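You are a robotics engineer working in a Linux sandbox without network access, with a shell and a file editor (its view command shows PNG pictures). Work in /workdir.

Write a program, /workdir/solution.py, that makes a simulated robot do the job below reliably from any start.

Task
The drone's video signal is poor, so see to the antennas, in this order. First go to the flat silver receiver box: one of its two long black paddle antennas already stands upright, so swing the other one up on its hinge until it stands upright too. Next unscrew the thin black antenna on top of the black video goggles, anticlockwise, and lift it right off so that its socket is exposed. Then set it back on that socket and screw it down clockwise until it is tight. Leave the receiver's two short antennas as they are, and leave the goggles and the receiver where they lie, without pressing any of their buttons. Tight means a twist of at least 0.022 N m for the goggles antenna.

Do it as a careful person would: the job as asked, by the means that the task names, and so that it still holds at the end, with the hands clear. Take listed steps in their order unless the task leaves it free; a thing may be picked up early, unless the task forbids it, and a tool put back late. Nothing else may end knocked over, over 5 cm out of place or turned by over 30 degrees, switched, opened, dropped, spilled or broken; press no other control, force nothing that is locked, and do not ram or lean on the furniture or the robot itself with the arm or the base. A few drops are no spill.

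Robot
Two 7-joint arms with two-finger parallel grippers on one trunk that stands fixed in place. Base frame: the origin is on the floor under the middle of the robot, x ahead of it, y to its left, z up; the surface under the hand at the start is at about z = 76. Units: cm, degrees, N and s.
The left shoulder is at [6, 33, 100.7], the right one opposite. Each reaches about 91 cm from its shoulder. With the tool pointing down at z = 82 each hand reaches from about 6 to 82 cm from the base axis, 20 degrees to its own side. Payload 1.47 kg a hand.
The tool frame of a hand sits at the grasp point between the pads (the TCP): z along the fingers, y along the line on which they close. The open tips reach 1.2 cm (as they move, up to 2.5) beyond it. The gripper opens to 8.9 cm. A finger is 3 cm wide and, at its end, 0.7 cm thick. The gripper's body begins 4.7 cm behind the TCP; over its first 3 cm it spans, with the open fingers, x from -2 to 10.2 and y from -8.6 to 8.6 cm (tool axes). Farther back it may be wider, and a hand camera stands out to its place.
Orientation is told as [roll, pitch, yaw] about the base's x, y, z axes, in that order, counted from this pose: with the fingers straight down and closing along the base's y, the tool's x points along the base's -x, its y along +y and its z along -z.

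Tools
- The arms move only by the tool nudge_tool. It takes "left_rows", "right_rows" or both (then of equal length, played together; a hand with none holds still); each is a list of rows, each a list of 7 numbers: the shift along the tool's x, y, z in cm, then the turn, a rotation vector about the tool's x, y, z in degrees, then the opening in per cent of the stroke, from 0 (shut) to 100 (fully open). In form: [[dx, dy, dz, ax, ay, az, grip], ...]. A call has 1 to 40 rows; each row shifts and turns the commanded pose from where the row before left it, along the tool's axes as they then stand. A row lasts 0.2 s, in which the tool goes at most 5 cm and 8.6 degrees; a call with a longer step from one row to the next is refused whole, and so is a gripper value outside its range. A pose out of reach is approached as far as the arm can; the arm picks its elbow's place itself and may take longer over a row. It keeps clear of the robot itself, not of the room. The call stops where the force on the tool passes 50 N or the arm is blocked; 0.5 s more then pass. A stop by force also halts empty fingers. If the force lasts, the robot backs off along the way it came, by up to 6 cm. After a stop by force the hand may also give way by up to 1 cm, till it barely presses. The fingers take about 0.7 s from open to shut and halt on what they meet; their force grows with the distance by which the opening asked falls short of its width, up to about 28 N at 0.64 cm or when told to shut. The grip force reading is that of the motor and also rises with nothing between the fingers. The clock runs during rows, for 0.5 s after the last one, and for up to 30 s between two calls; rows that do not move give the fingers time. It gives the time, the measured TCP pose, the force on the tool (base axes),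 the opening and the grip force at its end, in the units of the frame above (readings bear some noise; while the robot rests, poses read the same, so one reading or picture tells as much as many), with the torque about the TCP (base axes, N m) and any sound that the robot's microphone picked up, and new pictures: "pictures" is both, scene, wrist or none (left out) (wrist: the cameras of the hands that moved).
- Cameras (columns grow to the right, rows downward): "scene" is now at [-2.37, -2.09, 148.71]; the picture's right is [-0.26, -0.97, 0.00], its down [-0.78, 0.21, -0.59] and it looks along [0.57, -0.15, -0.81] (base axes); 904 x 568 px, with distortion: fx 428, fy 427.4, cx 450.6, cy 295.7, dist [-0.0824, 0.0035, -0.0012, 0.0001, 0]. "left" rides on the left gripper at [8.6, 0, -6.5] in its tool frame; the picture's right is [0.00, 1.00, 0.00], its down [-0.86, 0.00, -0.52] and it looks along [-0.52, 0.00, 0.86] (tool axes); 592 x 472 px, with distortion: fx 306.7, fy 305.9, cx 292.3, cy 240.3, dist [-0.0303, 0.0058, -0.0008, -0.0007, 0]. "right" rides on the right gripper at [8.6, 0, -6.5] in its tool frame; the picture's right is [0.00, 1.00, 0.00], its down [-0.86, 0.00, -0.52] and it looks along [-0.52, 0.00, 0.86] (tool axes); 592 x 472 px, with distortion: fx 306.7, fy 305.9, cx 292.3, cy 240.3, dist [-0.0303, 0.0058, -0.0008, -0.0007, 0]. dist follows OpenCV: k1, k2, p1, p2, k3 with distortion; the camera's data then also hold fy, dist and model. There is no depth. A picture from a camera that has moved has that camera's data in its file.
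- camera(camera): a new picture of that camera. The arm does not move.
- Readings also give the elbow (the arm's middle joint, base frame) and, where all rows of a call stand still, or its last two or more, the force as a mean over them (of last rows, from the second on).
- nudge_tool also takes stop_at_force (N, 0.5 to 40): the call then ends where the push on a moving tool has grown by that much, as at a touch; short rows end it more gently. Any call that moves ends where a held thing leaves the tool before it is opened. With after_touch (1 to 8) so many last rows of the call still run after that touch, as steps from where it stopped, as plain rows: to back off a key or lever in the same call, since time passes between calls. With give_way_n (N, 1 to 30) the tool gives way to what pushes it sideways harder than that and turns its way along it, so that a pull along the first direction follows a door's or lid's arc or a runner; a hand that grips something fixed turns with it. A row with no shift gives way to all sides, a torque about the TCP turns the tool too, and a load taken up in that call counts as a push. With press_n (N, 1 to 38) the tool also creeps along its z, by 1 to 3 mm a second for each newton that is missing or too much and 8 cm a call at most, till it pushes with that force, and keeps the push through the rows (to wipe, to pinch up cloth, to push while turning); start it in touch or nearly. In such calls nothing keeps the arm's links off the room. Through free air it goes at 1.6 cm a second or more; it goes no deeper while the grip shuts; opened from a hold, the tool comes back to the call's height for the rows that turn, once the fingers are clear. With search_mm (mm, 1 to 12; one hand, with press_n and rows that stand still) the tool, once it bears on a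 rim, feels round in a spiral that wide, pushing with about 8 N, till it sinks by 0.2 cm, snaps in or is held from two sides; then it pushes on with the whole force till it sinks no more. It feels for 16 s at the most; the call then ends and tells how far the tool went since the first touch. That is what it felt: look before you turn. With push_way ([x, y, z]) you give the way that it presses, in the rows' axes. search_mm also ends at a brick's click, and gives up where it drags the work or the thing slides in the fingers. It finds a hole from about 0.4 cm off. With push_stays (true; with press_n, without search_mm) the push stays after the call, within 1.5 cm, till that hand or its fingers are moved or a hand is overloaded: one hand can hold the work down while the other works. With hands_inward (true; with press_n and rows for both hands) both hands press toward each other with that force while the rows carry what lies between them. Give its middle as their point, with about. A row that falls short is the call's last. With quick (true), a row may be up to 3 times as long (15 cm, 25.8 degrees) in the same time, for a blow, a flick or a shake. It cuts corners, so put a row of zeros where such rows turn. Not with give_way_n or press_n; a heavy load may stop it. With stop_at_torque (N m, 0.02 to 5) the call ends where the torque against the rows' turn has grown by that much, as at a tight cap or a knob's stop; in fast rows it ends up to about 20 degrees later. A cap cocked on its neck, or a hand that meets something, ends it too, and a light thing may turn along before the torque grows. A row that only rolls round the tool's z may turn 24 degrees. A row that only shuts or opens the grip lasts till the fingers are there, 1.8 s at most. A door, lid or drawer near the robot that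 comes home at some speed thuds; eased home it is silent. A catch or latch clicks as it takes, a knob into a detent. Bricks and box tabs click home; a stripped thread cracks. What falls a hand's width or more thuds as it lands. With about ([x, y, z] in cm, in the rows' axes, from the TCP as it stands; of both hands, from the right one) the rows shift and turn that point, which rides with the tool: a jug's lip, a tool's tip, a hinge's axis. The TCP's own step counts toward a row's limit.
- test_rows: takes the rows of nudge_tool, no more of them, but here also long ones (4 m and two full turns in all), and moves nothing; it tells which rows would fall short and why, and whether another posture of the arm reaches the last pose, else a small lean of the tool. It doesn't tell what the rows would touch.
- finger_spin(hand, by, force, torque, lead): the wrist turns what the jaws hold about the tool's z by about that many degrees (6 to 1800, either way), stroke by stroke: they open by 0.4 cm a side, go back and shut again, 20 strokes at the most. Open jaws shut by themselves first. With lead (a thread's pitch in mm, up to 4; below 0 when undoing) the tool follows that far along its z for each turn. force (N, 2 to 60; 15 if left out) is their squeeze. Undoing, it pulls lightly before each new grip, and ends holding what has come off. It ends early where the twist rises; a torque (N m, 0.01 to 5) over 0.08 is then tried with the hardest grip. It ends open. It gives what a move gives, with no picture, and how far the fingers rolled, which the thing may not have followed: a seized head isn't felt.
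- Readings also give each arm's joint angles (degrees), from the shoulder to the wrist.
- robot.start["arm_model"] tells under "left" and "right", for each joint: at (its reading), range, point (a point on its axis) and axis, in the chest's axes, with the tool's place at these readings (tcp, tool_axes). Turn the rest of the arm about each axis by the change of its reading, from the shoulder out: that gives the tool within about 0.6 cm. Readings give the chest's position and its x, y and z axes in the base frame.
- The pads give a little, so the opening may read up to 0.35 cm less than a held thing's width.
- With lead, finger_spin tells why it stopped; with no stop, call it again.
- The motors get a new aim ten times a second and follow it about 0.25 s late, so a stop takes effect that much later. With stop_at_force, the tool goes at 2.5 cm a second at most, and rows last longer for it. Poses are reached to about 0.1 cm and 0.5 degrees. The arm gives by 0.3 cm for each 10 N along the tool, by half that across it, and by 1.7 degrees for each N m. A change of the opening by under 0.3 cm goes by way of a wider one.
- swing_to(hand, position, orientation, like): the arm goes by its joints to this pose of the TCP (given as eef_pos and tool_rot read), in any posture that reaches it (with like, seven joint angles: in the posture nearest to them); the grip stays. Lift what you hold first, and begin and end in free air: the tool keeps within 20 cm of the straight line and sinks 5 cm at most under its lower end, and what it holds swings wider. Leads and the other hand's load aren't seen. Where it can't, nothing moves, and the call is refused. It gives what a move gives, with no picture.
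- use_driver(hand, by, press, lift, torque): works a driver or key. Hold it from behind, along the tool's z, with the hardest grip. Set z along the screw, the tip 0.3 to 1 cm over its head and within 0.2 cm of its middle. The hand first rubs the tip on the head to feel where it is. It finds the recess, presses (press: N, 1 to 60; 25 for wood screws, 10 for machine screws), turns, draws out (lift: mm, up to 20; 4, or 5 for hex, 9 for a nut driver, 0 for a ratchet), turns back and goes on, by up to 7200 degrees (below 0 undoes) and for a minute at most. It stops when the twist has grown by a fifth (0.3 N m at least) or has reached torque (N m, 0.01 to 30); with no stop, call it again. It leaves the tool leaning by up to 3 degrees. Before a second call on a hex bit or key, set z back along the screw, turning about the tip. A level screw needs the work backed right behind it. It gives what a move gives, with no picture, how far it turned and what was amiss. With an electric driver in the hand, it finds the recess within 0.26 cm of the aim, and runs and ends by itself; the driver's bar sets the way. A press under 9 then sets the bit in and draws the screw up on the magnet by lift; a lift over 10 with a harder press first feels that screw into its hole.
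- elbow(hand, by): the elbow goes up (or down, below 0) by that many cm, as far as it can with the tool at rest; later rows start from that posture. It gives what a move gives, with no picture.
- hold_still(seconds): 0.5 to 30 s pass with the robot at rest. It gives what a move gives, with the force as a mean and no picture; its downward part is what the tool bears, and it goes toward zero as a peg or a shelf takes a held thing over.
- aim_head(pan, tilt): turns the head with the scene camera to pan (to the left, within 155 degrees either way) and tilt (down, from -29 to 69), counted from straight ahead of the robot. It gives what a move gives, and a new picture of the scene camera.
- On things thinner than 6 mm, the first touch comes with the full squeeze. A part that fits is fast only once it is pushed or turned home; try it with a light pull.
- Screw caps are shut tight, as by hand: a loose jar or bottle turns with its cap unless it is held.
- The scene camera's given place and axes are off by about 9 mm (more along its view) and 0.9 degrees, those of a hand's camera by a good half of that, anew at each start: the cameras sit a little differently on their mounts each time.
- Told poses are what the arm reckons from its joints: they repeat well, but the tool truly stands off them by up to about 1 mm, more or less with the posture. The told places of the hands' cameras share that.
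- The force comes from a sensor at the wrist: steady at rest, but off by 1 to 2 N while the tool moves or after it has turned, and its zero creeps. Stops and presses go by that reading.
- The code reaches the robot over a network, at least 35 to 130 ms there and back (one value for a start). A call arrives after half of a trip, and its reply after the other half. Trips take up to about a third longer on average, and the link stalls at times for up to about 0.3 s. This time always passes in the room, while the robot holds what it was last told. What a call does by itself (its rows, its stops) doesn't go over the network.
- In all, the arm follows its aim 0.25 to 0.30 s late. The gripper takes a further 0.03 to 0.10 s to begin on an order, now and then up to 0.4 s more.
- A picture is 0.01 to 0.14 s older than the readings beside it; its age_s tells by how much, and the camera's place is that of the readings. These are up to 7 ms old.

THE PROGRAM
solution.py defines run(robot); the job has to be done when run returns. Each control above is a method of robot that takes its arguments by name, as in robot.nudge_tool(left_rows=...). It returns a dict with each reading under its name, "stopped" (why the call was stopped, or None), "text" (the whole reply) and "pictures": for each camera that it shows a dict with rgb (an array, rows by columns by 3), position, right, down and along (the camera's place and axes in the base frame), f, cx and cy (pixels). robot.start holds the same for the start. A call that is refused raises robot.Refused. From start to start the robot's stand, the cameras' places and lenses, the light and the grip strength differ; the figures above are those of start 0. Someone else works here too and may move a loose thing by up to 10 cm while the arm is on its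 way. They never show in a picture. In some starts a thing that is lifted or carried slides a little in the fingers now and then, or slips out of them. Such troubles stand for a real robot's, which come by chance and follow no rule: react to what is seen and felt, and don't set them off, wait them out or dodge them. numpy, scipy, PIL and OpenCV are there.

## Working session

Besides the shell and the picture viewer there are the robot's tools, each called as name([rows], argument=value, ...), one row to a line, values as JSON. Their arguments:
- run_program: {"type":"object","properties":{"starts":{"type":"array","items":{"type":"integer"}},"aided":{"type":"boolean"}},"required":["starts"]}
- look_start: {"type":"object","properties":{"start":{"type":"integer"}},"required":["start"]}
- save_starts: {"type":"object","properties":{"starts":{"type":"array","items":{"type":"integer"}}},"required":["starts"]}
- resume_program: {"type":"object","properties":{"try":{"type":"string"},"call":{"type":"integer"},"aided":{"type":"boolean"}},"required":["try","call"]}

Start 0 reads:
clock: 0.0
left_eef_pos: [34.5, 61.17, 109.09]
left_tool_rot: [0.0, 0.0, 0.0]
left_ft_force: [0.0, 0.0, 0.0]
left_moment: [0.0, 0.0, 0.0]
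left_width: 8.87
left_grip_force: 0.0
left_joint angles: [-37.8, -15.0, -5.9, 112.1, -1.5, 82.8, 136.8]
left_elbow: [3.69, 31.89, 130.4]
right_eef_pos: [59.5, -27.47, 99.93]
right_tool_rot: [0.0, 0.0, 0.0]
right_ft_force: [0.0, 0.0, 0.0]
right_moment: [0.0, 0.0, 0.0]
right_width: 8.87
right_grip_force: 0.1
right_joint angles: [-52.7, 29.8, 73.9, 95.2, -29.3, 77.5, -154.2]
right_elbow: [19.62, -42.49, 125.4]
chest position: [0.02, -0.01, 100.68]
chest axes: [[1.0, -0.0002, 0.0], [0.0002, 1.0, 0.0], [0.0, 0.0, 1.0]]
head pan, tilt: [-15.0, 53.6]
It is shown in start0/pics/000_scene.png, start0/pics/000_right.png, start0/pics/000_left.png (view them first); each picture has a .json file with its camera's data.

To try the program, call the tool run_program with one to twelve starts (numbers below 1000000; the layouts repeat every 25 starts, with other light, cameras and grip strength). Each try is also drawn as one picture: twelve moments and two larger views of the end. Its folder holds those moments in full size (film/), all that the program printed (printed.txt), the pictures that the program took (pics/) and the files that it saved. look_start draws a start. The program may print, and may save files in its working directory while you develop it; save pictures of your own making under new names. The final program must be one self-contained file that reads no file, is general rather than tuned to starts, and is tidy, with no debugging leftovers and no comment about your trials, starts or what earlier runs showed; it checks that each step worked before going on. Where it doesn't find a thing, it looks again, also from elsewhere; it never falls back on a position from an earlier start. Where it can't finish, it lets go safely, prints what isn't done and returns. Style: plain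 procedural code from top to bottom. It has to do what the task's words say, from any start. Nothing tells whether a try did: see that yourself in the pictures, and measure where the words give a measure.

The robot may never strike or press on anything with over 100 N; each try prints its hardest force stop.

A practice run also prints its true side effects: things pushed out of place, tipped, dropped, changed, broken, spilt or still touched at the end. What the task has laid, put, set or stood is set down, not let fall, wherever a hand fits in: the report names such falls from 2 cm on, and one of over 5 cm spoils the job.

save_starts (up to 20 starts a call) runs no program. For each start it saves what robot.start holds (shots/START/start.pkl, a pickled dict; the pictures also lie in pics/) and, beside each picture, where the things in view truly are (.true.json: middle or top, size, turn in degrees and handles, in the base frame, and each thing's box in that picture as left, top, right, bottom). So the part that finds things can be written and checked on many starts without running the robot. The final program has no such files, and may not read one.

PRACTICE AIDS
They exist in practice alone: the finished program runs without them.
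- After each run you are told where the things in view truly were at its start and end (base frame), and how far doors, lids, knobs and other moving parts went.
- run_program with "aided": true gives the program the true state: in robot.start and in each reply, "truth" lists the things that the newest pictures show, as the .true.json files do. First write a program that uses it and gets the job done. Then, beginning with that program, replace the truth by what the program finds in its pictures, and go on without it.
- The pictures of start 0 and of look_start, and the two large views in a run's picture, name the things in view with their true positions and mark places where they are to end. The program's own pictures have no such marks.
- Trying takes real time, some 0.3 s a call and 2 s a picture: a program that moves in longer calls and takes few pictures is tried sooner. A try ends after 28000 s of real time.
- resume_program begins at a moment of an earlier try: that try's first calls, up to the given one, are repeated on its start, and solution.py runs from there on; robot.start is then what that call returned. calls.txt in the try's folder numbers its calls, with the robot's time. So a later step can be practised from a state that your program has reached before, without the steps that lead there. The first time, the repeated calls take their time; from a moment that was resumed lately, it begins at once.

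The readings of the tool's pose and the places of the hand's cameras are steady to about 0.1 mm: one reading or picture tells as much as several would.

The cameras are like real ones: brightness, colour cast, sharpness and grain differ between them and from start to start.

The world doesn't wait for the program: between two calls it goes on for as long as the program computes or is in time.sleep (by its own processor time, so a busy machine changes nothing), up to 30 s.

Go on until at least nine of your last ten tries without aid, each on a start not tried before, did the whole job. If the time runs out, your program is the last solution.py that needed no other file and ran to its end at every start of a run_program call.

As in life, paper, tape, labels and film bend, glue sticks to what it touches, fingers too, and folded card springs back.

```bash
cd /workdir; ls -laR . | head -50; cat start0/pics/*.json; nproc; python3 -c "import cv2, scipy, numpy; print(cv2.__version__, scipy.__version__, numpy.__version__)"; pip list 2>/dev/null
```

```text
.:
total 16
drwxr-xr-x  4 agent agent 4096 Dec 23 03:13 .
drwxr-xr-x 22 root  root  4096 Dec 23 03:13 ..
drwxr-xr-x  2 agent agent 4096 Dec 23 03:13 pics
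drwxr-xr-x  3 agent agent 4096 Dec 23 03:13 start0

./pics:
total 8
drwxr-xr-x 2 agent agent 4096 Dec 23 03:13 .
drwxr-xr-x 4 agent agent 4096 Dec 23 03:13 ..

./start0:
total 12
drwxr-xr-x 3 agent agent 4096 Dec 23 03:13 .
drwxr-xr-x 4 agent agent 4096 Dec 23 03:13 ..
drwxr-xr-x 2 agent agent 4096 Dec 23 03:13 pics

./start0/pics:
total 1248
drwxr-xr-x 2 agent agent   4096 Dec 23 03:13 .
drwxr-xr-x 3 agent agent   4096 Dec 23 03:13 ..
-rw-r--r-- 1 agent agent    270 Jan  1  1970 000_left.json
-rw-r--r-- 1 agent agent 301919 Jan  1  1970 000_left.png
-rw-r--r-- 1 agent agent    274 Jan  1  1970 000_right.json
-rw-r--r-- 1 agent agent 348460 Jan  1  1970 000_right.png
-rw-r--r-- 1 agent agent    274 Jan  1  1970 000_scene.json
-rw-r--r-- 1 agent agent 598984 Jan  1  1970 000_scene.png
{"position": [25.71, 61.2, 115.5], "right": [-0.0012, 1.0, -0.0002], "down": [0.855, 0.0011, 0.5186], "along": [0.5186, 0.0003, -0.855], "f": 306.7, "cx": 292.3, "cy": 240.3, "fy": 305.9, "dist": [-0.0303, 0.0058, -0.0008, -0.0007, 0], "model": "radial", "age_s": 0.039}{"position": [50.88, -27.41, 106.37], "right": [0.0001, 1.0, 0.0005], "down": [0.8551, -0.0003, 0.5185], "along": [0.5185, 0.0004, -0.8551], "f": 306.7, "cx": 292.3, "cy": 240.3, "fy": 305.9, "dist": [-0.0303, 0.0058, -0.0008, -0.0007, 0], "model": "radial", "age_s": 0.051}{"position": [-2.37, -2.09, 148.71], "right": [-0.2584, -0.966, 0.0], "down": [-0.778, 0.2081, -0.5928], "along": [0.5727, -0.1532, -0.8053], "f": 428.0, "cx": 450.6, "cy": 295.7, "fy": 427.4, "dist": [-0.0824, 0.0035, -0.0012, 0.0001, 0], "model": "radial", "age_s": 0.024}2
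4.12.0 1.16.1 2.3.5
```

View /workdir/start0/pics/000_scene.png

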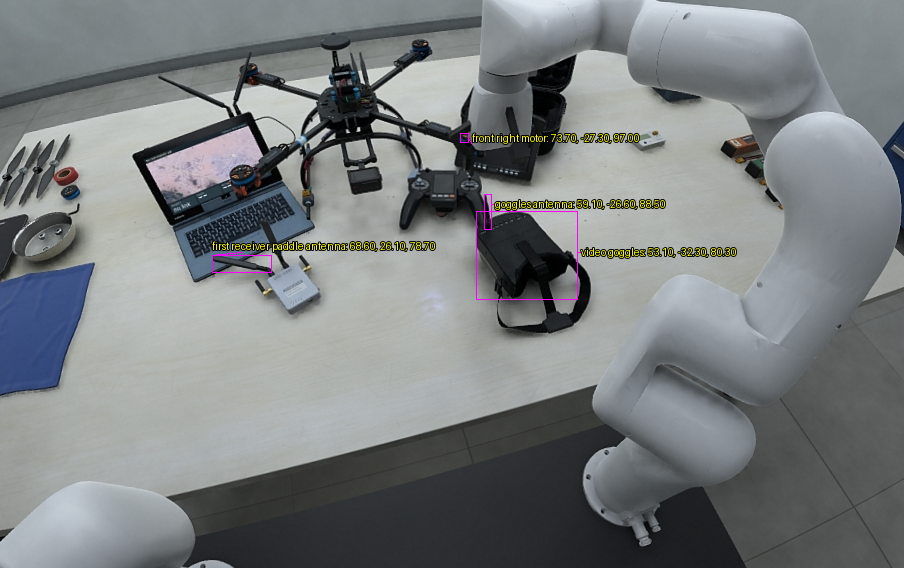

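View /workdir/start0/pics/000_right.png

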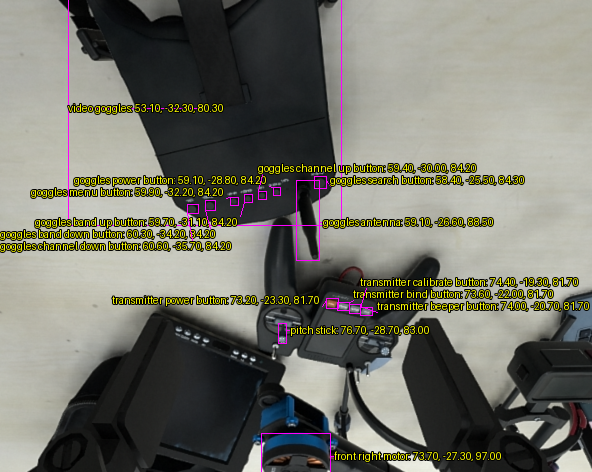

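View /workdir/start0/pics/000_left.png

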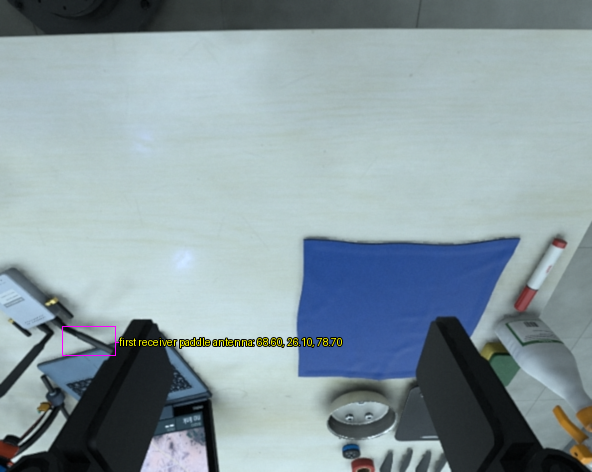

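save_starts(starts=[0,1,2,3,4,5,6,7,8,9,10,11])

```text
shots/0: start.pkl, pics/000_scene.true.json, pics/000_right.true.json, pics/000_left.true.json
shots/1: start.pkl, pics/000_scene.true.json, pics/000_right.true.json, pics/000_left.true.json
shots/2: start.pkl, pics/000_scene.true.json, pics/000_right.true.json, pics/000_left.true.json
shots/3: start.pkl, pics/000_scene.true.json, pics/000_right.true.json, pics/000_left.true.json
shots/4: start.pkl, pics/000_scene.true.json, pics/000_right.true.json, pics/000_left.true.json
shots/5: start.pkl, pics/000_scene.true.json, pics/000_right.true.json, pics/000_left.true.json
shots/6: start.pkl, pics/000_scene.true.json, pics/000_right.true.json, pics/000_left.true.json
shots/7: start.pkl, pics/000_scene.true.json, pics/000_right.true.json, pics/000_left.true.json
shots/8: start.pkl, pics/000_scene.true.json, pics/000_right.true.json, pics/000_left.true.json
shots/9: start.pkl, pics/000_scene.true.json, pics/000_right.true.json, pics/000_left.true.json
shots/10: start.pkl, pics/000_scene.true.json, pics/000_right.true.json, pics/000_left.true.json
shots/11: start.pkl, pics/000_scene.true.json, pics/000_right.true.json, pics/000_left.true.json
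```

```bash
cd /workdir; ls shots/0/pics; cat shots/0/pics/*.true.json; python3 -c "
import pickle
s=pickle.load(open('shots/0/start.pkl','rb'))
for k,v in s.items():
    if k=='pictures':
        for c,p in v.items(): print(c,{a:(b if a!='rgb' else b.shape) for a,b in p.items()})
    else: print(k,':',v)
"
```

```text
000_left.json
000_left.png
000_left.true.json
000_right.json
000_right.png
000_right.true.json
000_scene.json
000_scene.png
000_scene.true.json
{"time_s": 0.0, "things": [{"name": "first receiver paddle antenna", "centre": [68.6, 26.1, 78.7], "handles": [[68.8, 26.8, 78.8]], "moves": "turns", "axis": [0.94, -0.35, 0.0], "pivot": [66.3, 20.1, 77.1], "now": 13.7, "shut_open": [14.0, 90.0], "box": [62, 326, 115, 355]}, {"name": "video goggles", "centre": [53.1, -32.3, 80.3], "size": [18.4, 18.2, 9.0], "yaw": -79.0, "tilt": 0, "foot_top_z": [75.8, 84.8]}, {"name": "goggles antenna", "centre": [59.1, -26.6, 88.5], "size": [1.2, 2.3, 7.9], "yaw": -79.0, "tilt": 0, "foot_top_z": [84.5, 92.4]}, {"name": "front right motor", "centre": [73.7, -27.3, 97.0], "handles": [[73.7, -27.3, 96.9]], "moves": "turns", "axis": [0.0, 0.0, 1.0], "pivot": [73.7, -27.3, 97.7], "now": -0.0, "shut_open": [0.0, 360.0]}, {"name": "goggles power button", "centre": [59.1, -28.8, 84.2], "handles": [[59.1, -28.8, 84.4]], "moves": "slides", "axis": [0.0, 0.0, -1.0], "now": -0.0, "shut_open": [0.0, 0.1]}, {"name": "goggles search button", "centre": [58.4, -25.5, 84.3], "handles": [[58.4, -25.5, 84.4]], "moves": "slides", "axis": [0.0, 0.0, -1.0], "now": -0.0, "shut_open": [0.0, 0.1]}, {"name": "goggles channel up button", "centre": [59.4, -30.0, 84.2], "handles": [[59.4, -30.0, 84.4]], "moves": "slides", "axis": [0.0, 0.0, -1.0], "now": -0.0, "shut_open": [0.0, 0.1]}, {"name": "goggles band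 up button", "centre": [59.7, -31.1, 84.2], "handles": [[59.7, -31.1, 84.4]], "moves": "slides", "axis": [0.0, 0.0, -1.0], "now": -0.0, "shut_open": [0.0, 0.1]}, {"name": "goggles menu button", "centre": [59.9, -32.2, 84.2], "handles": [[59.9, -32.2, 84.4]], "moves": "slides", "axis": [0.0, 0.0, -1.0], "now": -0.0, "shut_open": [0.0, 0.1]}, {"name": "goggles band down button", "centre": [60.3, -34.2, 84.2], "handles": [[60.3, -34.2, 84.4]], "moves": "slides", "axis": [0.0, 0.0, -1.0], "now": -0.0, "shut_open": [0.0, 0.1]}, {"name": "goggles channel down button", "centre": [60.6, -35.7, 84.2], "handles": [[60.6, -35.7, 84.4]], "moves": "slides", "axis": [0.0, 0.0, -1.0], "now": -0.0, "shut_open": [0.0, 0.1]}, {"name": "transmitter power button", "centre": [73.2, -23.3, 81.7], "handles": [[73.2, -23.3, 81.8]], "moves": "slides", "axis": [0.0, 0.0, -1.0], "now": -0.0, "shut_open": [0.0, 0.1]}, {"name": "transmitter bind button", "centre": [73.6, -22.0, 81.7], "handles": [[73.6, -22.0, 81.8]], "moves": "slides", "axis": [0.0, 0.0, -1.0], "now": -0.0, "shut_open": [0.0, 0.1]}, {"name": "pitch stick", "centre": [76.7, -28.7, 83.0], "handles": [[76.7, -28.7, 83.3]], "moves": "turns", "axis": [0.29, 0.96, 0.0], "pivot": [76.7, -28.6, 80.8], "now": 0.0, "shut_open": [0.0, 25.0]}, {"name": "transmitter beeper button", "centre": [74.0, -20.7, 81.7], "handles": [[74.0, -20.7, 81.8]], "moves": "slides", "axis": [0.0, 0.0, -1.0], "now": -0.0, "shut_open": [0.0, 0.1]}, {"name": "transmitter calibrate button", "centre": [74.4, -19.3, 81.7], "handles": [[74.4, -19.3, 81.8]], "moves": "slides", "axis": [0.0, 0.0, -1.0], "now": -0.0, "shut_open": [0.0, 0.1]}]}{"time_s": 0.0, "things": [{"name": "first receiver paddle antenna", "centre": [68.6, 26.1, 78.7], "handles": [[68.8, 26.8, 78.8]],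 "moves": "turns", "axis": [0.94, -0.35, 0.0], "pivot": [66.3, 20.1, 77.1], "now": 13.7, "shut_open": [14.0, 90.0]}, {"name": "video goggles", "centre": [53.1, -32.3, 80.3], "size": [18.4, 18.2, 9.0], "yaw": -79.0, "tilt": 0, "foot_top_z": [75.8, 84.8], "box": [68, -8, 341, 225]}, {"name": "goggles antenna", "centre": [59.1, -26.6, 88.5], "size": [1.2, 2.3, 7.9], "yaw": -79.0, "tilt": 0, "foot_top_z": [84.5, 92.4], "box": [296, 180, 319, 260]}, {"name": "front right motor", "centre": [73.7, -27.3, 97.0], "handles": [[73.7, -27.3, 96.9]], "moves": "turns", "axis": [0.0, 0.0, 1.0], "pivot": [73.7, -27.3, 97.7], "now": -0.0, "shut_open": [0.0, 360.0], "box": [261, 433, 330, 484]}, {"name": "goggles power button", "centre": [59.1, -28.8, 84.2], "handles": [[59.1, -28.8, 84.4]], "moves": "slides", "axis": [0.0, 0.0, -1.0], "now": -0.0, "shut_open": [0.0, 0.1], "box": [273, 187, 280, 195]}, {"name": "goggles search button", "centre": [58.4, -25.5, 84.3], "handles": [[58.4, -25.5, 84.4]], "moves": "slides", "axis": [0.0, 0.0, -1.0], "now": -0.0, "shut_open": [0.0, 0.1], "box": [314, 176, 326, 188]}, {"name": "goggles channel up button", "centre": [59.4, -30.0, 84.2], "handles": [[59.4, -30.0, 84.4]], "moves": "slides", "axis": [0.0, 0.0, -1.0], "now": -0.0, "shut_open": [0.0, 0.1], "box": [258, 191, 266, 199]}, {"name": "goggles band up button", "centre": [59.7, -31.1, 84.2], "handles": [[59.7, -31.1, 84.4]], "moves": "slides", "axis": [0.0, 0.0, -1.0], "now": -0.0, "shut_open": [0.0, 0.1], "box": [244, 194, 252, 202]}, {"name": "goggles menu button", "centre": [59.9, -32.2, 84.2], "handles": [[59.9, -32.2, 84.4]], "moves": "slides", "axis": [0.0, 0.0, -1.0], "now": -0.0, "shut_open": [0.0, 0.1], "box": [230, 197, 238, 205]}, {"name": "goggles band down button", "centre": [60.3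, -34.2, 84.2], "handles": [[60.3, -34.2, 84.4]], "moves": "slides", "axis": [0.0, 0.0, -1.0], "now": -0.0, "shut_open": [0.0, 0.1], "box": [205, 200, 215, 210]}, {"name": "goggles channel down button", "centre": [60.6, -35.7, 84.2], "handles": [[60.6, -35.7, 84.4]], "moves": "slides", "axis": [0.0, 0.0, -1.0], "now": -0.0, "shut_open": [0.0, 0.1], "box": [187, 204, 198, 213]}, {"name": "transmitter power button", "centre": [73.2, -23.3, 81.7], "handles": [[73.2, -23.3, 81.8]], "moves": "slides", "axis": [0.0, 0.0, -1.0], "now": -0.0, "shut_open": [0.0, 0.1], "box": [326, 298, 338, 308]}, {"name": "transmitter bind button", "centre": [73.6, -22.0, 81.7], "handles": [[73.6, -22.0, 81.8]], "moves": "slides", "axis": [0.0, 0.0, -1.0], "now": -0.0, "shut_open": [0.0, 0.1], "box": [337, 302, 349, 310]}, {"name": "pitch stick", "centre": [76.7, -28.7, 83.0], "handles": [[76.7, -28.7, 83.3]], "moves": "turns", "axis": [0.29, 0.96, 0.0], "pivot": [76.7, -28.6, 80.8], "now": 0.0, "shut_open": [0.0, 25.0], "box": [278, 323, 286, 343]}, {"name": "transmitter beeper button", "centre": [74.0, -20.7, 81.7], "handles": [[74.0, -20.7, 81.8]], "moves": "slides", "axis": [0.0, 0.0, -1.0], "now": -0.0, "shut_open": [0.0, 0.1], "box": [349, 304, 360, 313]}, {"name": "transmitter calibrate button", "centre": [74.4, -19.3, 81.7], "handles": [[74.4, -19.3, 81.8]], "moves": "slides", "axis": [0.0, 0.0, -1.0], "now": -0.0, "shut_open": [0.0, 0.1], "box": [360, 307, 372, 315]}]}{"time_s": 0.0, "things": [{"name": "first receiver paddle antenna", "centre": [68.6, 26.1, 78.7], "handles": [[68.8, 26.8, 78.8]], "moves": "turns", "axis": [0.94, -0.35, 0.0], "pivot": [66.3, 20.1, 77.1], "now": 13.7, "shut_open": [14.0, 90.0], "box": [212, 255, 271, 272]}, {"name": "video goggles", "centre": [53.1, -32.3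, 80.3], "size": [18.4, 18.2, 9.0], "yaw": -79.0, "tilt": 0, "foot_top_z": [75.8, 84.8], "box": [476, 211, 577, 299]}, {"name": "goggles antenna", "centre": [59.1, -26.6, 88.5], "size": [1.2, 2.3, 7.9], "yaw": -79.0, "tilt": 0, "foot_top_z": [84.5, 92.4], "box": [484, 194, 491, 229]}, {"name": "front right motor", "centre": [73.7, -27.3, 97.0], "handles": [[73.7, -27.3, 96.9]], "moves": "turns", "axis": [0.0, 0.0, 1.0], "pivot": [73.7, -27.3, 97.7], "now": -0.0, "shut_open": [0.0, 360.0], "box": [460, 133, 468, 142]}, {"name": "goggles power button", "centre": [59.1, -28.8, 84.2], "handles": [[59.1, -28.8, 84.4]], "moves": "slides", "axis": [0.0, 0.0, -1.0], "now": -0.0, "shut_open": [0.0, 0.1]}, {"name": "goggles search button", "centre": [58.4, -25.5, 84.3], "handles": [[58.4, -25.5, 84.4]], "moves": "slides", "axis": [0.0, 0.0, -1.0], "now": -0.0, "shut_open": [0.0, 0.1]}, {"name": "goggles channel up button", "centre": [59.4, -30.0, 84.2], "handles": [[59.4, -30.0, 84.4]], "moves": "slides", "axis": [0.0, 0.0, -1.0], "now": -0.0, "shut_open": [0.0, 0.1]}, {"name": "goggles band up button", "centre": [59.7, -31.1, 84.2], "handles": [[59.7, -31.1, 84.4]], "moves": "slides", "axis": [0.0, 0.0, -1.0], "now": -0.0, "shut_open": [0.0, 0.1]}, {"name": "goggles menu button", "centre": [59.9, -32.2, 84.2], "handles": [[59.9, -32.2, 84.4]], "moves": "slides", "axis": [0.0, 0.0, -1.0], "now": -0.0, "shut_open": [0.0, 0.1]}, {"name": "goggles band down button", "centre": [60.3, -34.2, 84.2], "handles": [[60.3, -34.2, 84.4]], "moves": "slides", "axis": [0.0, 0.0, -1.0], "now": -0.0, "shut_open": [0.0, 0.1]}, {"name": "goggles channel down button", "centre": [60.6, -35.7, 84.2], "handles": [[60.6, -35.7, 84.4]], "moves": "slides", "axis": [0.0, 0.0, -1.0], "now": -0.0, "shut_open":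 [0.0, 0.1]}, {"name": "transmitter power button", "centre": [73.2, -23.3, 81.7], "handles": [[73.2, -23.3, 81.8]], "moves": "slides", "axis": [0.0, 0.0, -1.0], "now": -0.0, "shut_open": [0.0, 0.1]}, {"name": "transmitter bind button", "centre": [73.6, -22.0, 81.7], "handles": [[73.6, -22.0, 81.8]], "moves": "slides", "axis": [0.0, 0.0, -1.0], "now": -0.0, "shut_open": [0.0, 0.1]}, {"name": "pitch stick", "centre": [76.7, -28.7, 83.0], "handles": [[76.7, -28.7, 83.3]], "moves": "turns", "axis": [0.29, 0.96, 0.0], "pivot": [76.7, -28.6, 80.8], "now": 0.0, "shut_open": [0.0, 25.0]}, {"name": "transmitter beeper button", "centre": [74.0, -20.7, 81.7], "handles": [[74.0, -20.7, 81.8]], "moves": "slides", "axis": [0.0, 0.0, -1.0], "now": -0.0, "shut_open": [0.0, 0.1]}, {"name": "transmitter calibrate button", "centre": [74.4, -19.3, 81.7], "handles": [[74.4, -19.3, 81.8]], "moves": "slides", "axis": [0.0, 0.0, -1.0], "now": -0.0, "shut_open": [0.0, 0.1]}]}stopped : None
text : clock: 0.0
left_eef_pos: [34.5, 61.17, 109.09]
left_tool_rot: [0.0, 0.0, 0.0]
left_ft_force: [0.0, 0.0, 0.0]
left_moment: [0.0, 0.0, 0.0]
left_width: 8.87
left_grip_force: 0.0
left_joint angles: [-37.8, -15.0, -5.9, 112.1, -1.5, 82.8, 136.8]
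left_elbow: [3.69, 31.89, 130.4]
right_eef_pos: [59.5, -27.47, 99.93]
right_tool_rot: [0.0, 0.0, 0.0]
right_ft_force: [0.0, 0.0, 0.0]
right_moment: [0.0, 0.0, 0.0]
right_width: 8.87
right_grip_force: 0.1
right_joint angles: [-52.7, 29.8, 73.9, 95.2, -29.3, 77.5, -154.2]
right_elbow: [19.62, -42.49, 125.4]
chest position: [0.02, -0.01, 100.68]
chest axes: [[1.0, -0.0002, 0.0], [0.0002, 1.0, 0.0], [0.0, 0.0, 1.0]]
head pan, tilt: [-15.0, 53.6]
clock : 0.0
left_eef_pos : [34.5, 61.17, 109.09]
left_tool_rot : [0.0, 0.0, 0.0]
left_ft_force : [0.0, 0.0, 0.0]
left_moment : [0.0, 0.0, 0.0]
left_width : 8.87
left_grip_force : 0.0
left_joint angles : [-37.8, -15.0, -5.9, 112.1, -1.5, 82.8, 136.8]
left_elbow : [3.69, 31.89, 130.4]
right_eef_pos : [59.5, -27.47, 99.93]
right_tool_rot : [0.0, 0.0, 0.0]
right_ft_force : [0.0, 0.0, 0.0]
right_moment : [0.0, 0.0, 0.0]
right_width : 8.87
right_grip_force : 0.1
right_joint angles : [-52.7, 29.8, 73.9, 95.2, -29.3, 77.5, -154.2]
right_elbow : [19.62, -42.49, 125.4]
chest position : [0.02, -0.01, 100.68]
chest axes : [[1.0, -0.0002, 0.0], [0.0002, 1.0, 0.0], [0.0, 0.0, 1.0]]
head pan, tilt : [-15.0, 53.6]
scene {'position': array([ -2.37,  -2.09, 148.71]), 'right': array([-0.2584, -0.966 ,  0.    ]), 'down': array([-0.778 ,  0.2081, -0.5928]), 'along': array([ 0.5727, -0.1532, -0.8053]), 'f': 428.0, 'cx': 450.6, 'cy': 295.7, 'fy': 427.4, 'dist': array([-0.0824,  0.0035, -0.0012,  0.0001,  0.    ]), 'model': 'radial', 'age_s': 0.024, 'rgb': (568, 904, 3)}
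right {'position': array([ 50.88, -27.41, 106.37]), 'right': array([1.e-04, 1.e+00, 5.e-04]), 'down': array([ 8.551e-01, -3.000e-04,  5.185e-01]), 'along': array([ 5.185e-01,  4.000e-04, -8.551e-01]), 'f': 306.7, 'cx': 292.3, 'cy': 240.3, 'fy': 305.9, 'dist': array([-0.0303,  0.0058, -0.0008, -0.0007,  0.    ]), 'model': 'radial', 'age_s': 0.051, 'rgb': (472, 592, 3)}
left {'position': array([ 25.71,  61.2 , 115.5 ]), 'right': array([-1.2e-03,  1.0e+00, -2.0e-04]), 'down': array([0.855 , 0.0011, 0.5186]), 'along': array([ 5.186e-01,  3.000e-04, -8.550e-01]), 'f': 306.7, 'cx': 292.3, 'cy': 240.3, 'fy': 305.9, 'dist': array([-0.0303,  0.0058, -0.0008, -0.0007,  0.    ]), 'model': 'radial', 'age_s': 0.039, 'rgb': (472, 592, 3)}
arm_model : {'left': {'at': [-37.78, -15.03, -5.89, 112.14, -1.52, 82.83, 136.78], 'range': [[-175.0, 175.0], [-116.0, 118.0], [-175.0, 175.0], [-3.0, 181.0], [-175.0, 175.0], [-95.0, 178.0], [-175.0, 175.0]], 'point': [[6.0, 33.0, 0.0], [6.0, 33.0, 0.0], [0.0, 28.35, 28.3], [3.65, 31.86, 29.65], [28.95, 55.97, 33.05], [28.95, 55.97, 33.05], [34.49, 61.18, 23.35]], 'axis': [[0.0, 0.0, -1.0], [-0.6126, 0.7904, 0.0], [0.2049, 0.1588, -0.9658], [-0.6877, 0.7255, -0.0266], [-0.7223, -0.6801, 0.1251], [-0.6856, 0.728, -0.0004], [-0.0001, 0.0004, 1.0]], 'slides': [False, False, False, False, False, False, False], 'tcp': [34.49, 61.17, 8.37], 'tool_axes': [[-1.0, -0.001, -0.0001], [-0.001, 1.0, -0.0004], [0.0001, -0.0004, -1.0]]}, 'right': {'at': [-52.72, 29.79, 73.92, 95.22, -29.28, 77.52, -154.19], 'range': [[-175.0, 175.0], [-116.0, 118.0], [-175.0, 175.0], [-3.0, 181.0], [-175.0, 175.0], [-95.0, 178.0], [-175.0, 175.0]], 'point': [[6.0, -33.0, 0.0], [6.0, -33.0, 0.0], [14.82, -44.58, 25.43], [19.6, -42.53, 24.7], [52.67, -30.75, 23.91], [52.67, -30.75,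 23.91], [59.51, -27.44, 14.21]], 'axis': [[0.0, 0.0, 1.0], [0.7957, 0.6057, 0.0], [0.3009, -0.3954, 0.8678], [-0.2847, 0.8313, 0.4774], [0.879, 0.425, -0.2159], [-0.4353, 0.9003, -0.0001], [0.0002, -0.0001, -1.0]], 'slides': [False, False, False, False, False, False, False], 'tcp': [59.51, -27.45, -0.77], 'tool_axes': [[-1.0, 0.0001, -0.0002], [0.0001, 1.0, -0.0001], [0.0002, -0.0001, -1.0]]}}
```

```bash
cd /workdir; mkdir -p v; cat > mont.py <<'E'
import sys,cv2,numpy as np
def mont(ims,cols,out):
    h=max(i.shape[0] for i in ims);w=max(i.shape[1] for i in ims)
    rows=(len(ims)+cols-1)//cols
    M=np.zeros((rows*h,cols*w,3),np.uint8)
    for k,i in enumerate(ims):
        if i.ndim==2: i=cv2.cvtColor(i,cv2.COLOR_GRAY2BGR)
        M[k//cols*h:k//cols*h+i.shape[0],k%cols*w:k%cols*w+i.shape[1]]=i
    cv2.imwrite(out,M)
if __name__=='__main__':
    mont([cv2.imread(f) for f in sys.argv[3:]],int(sys.argv[2]),sys.argv[1])
E
python3 -c "
from mont import *
mont([cv2.imread(f'shots/{i}/pics/000_scene.png') for i in range(1,7)],2,'v/a.png')
"
```

```text
(no output)
```

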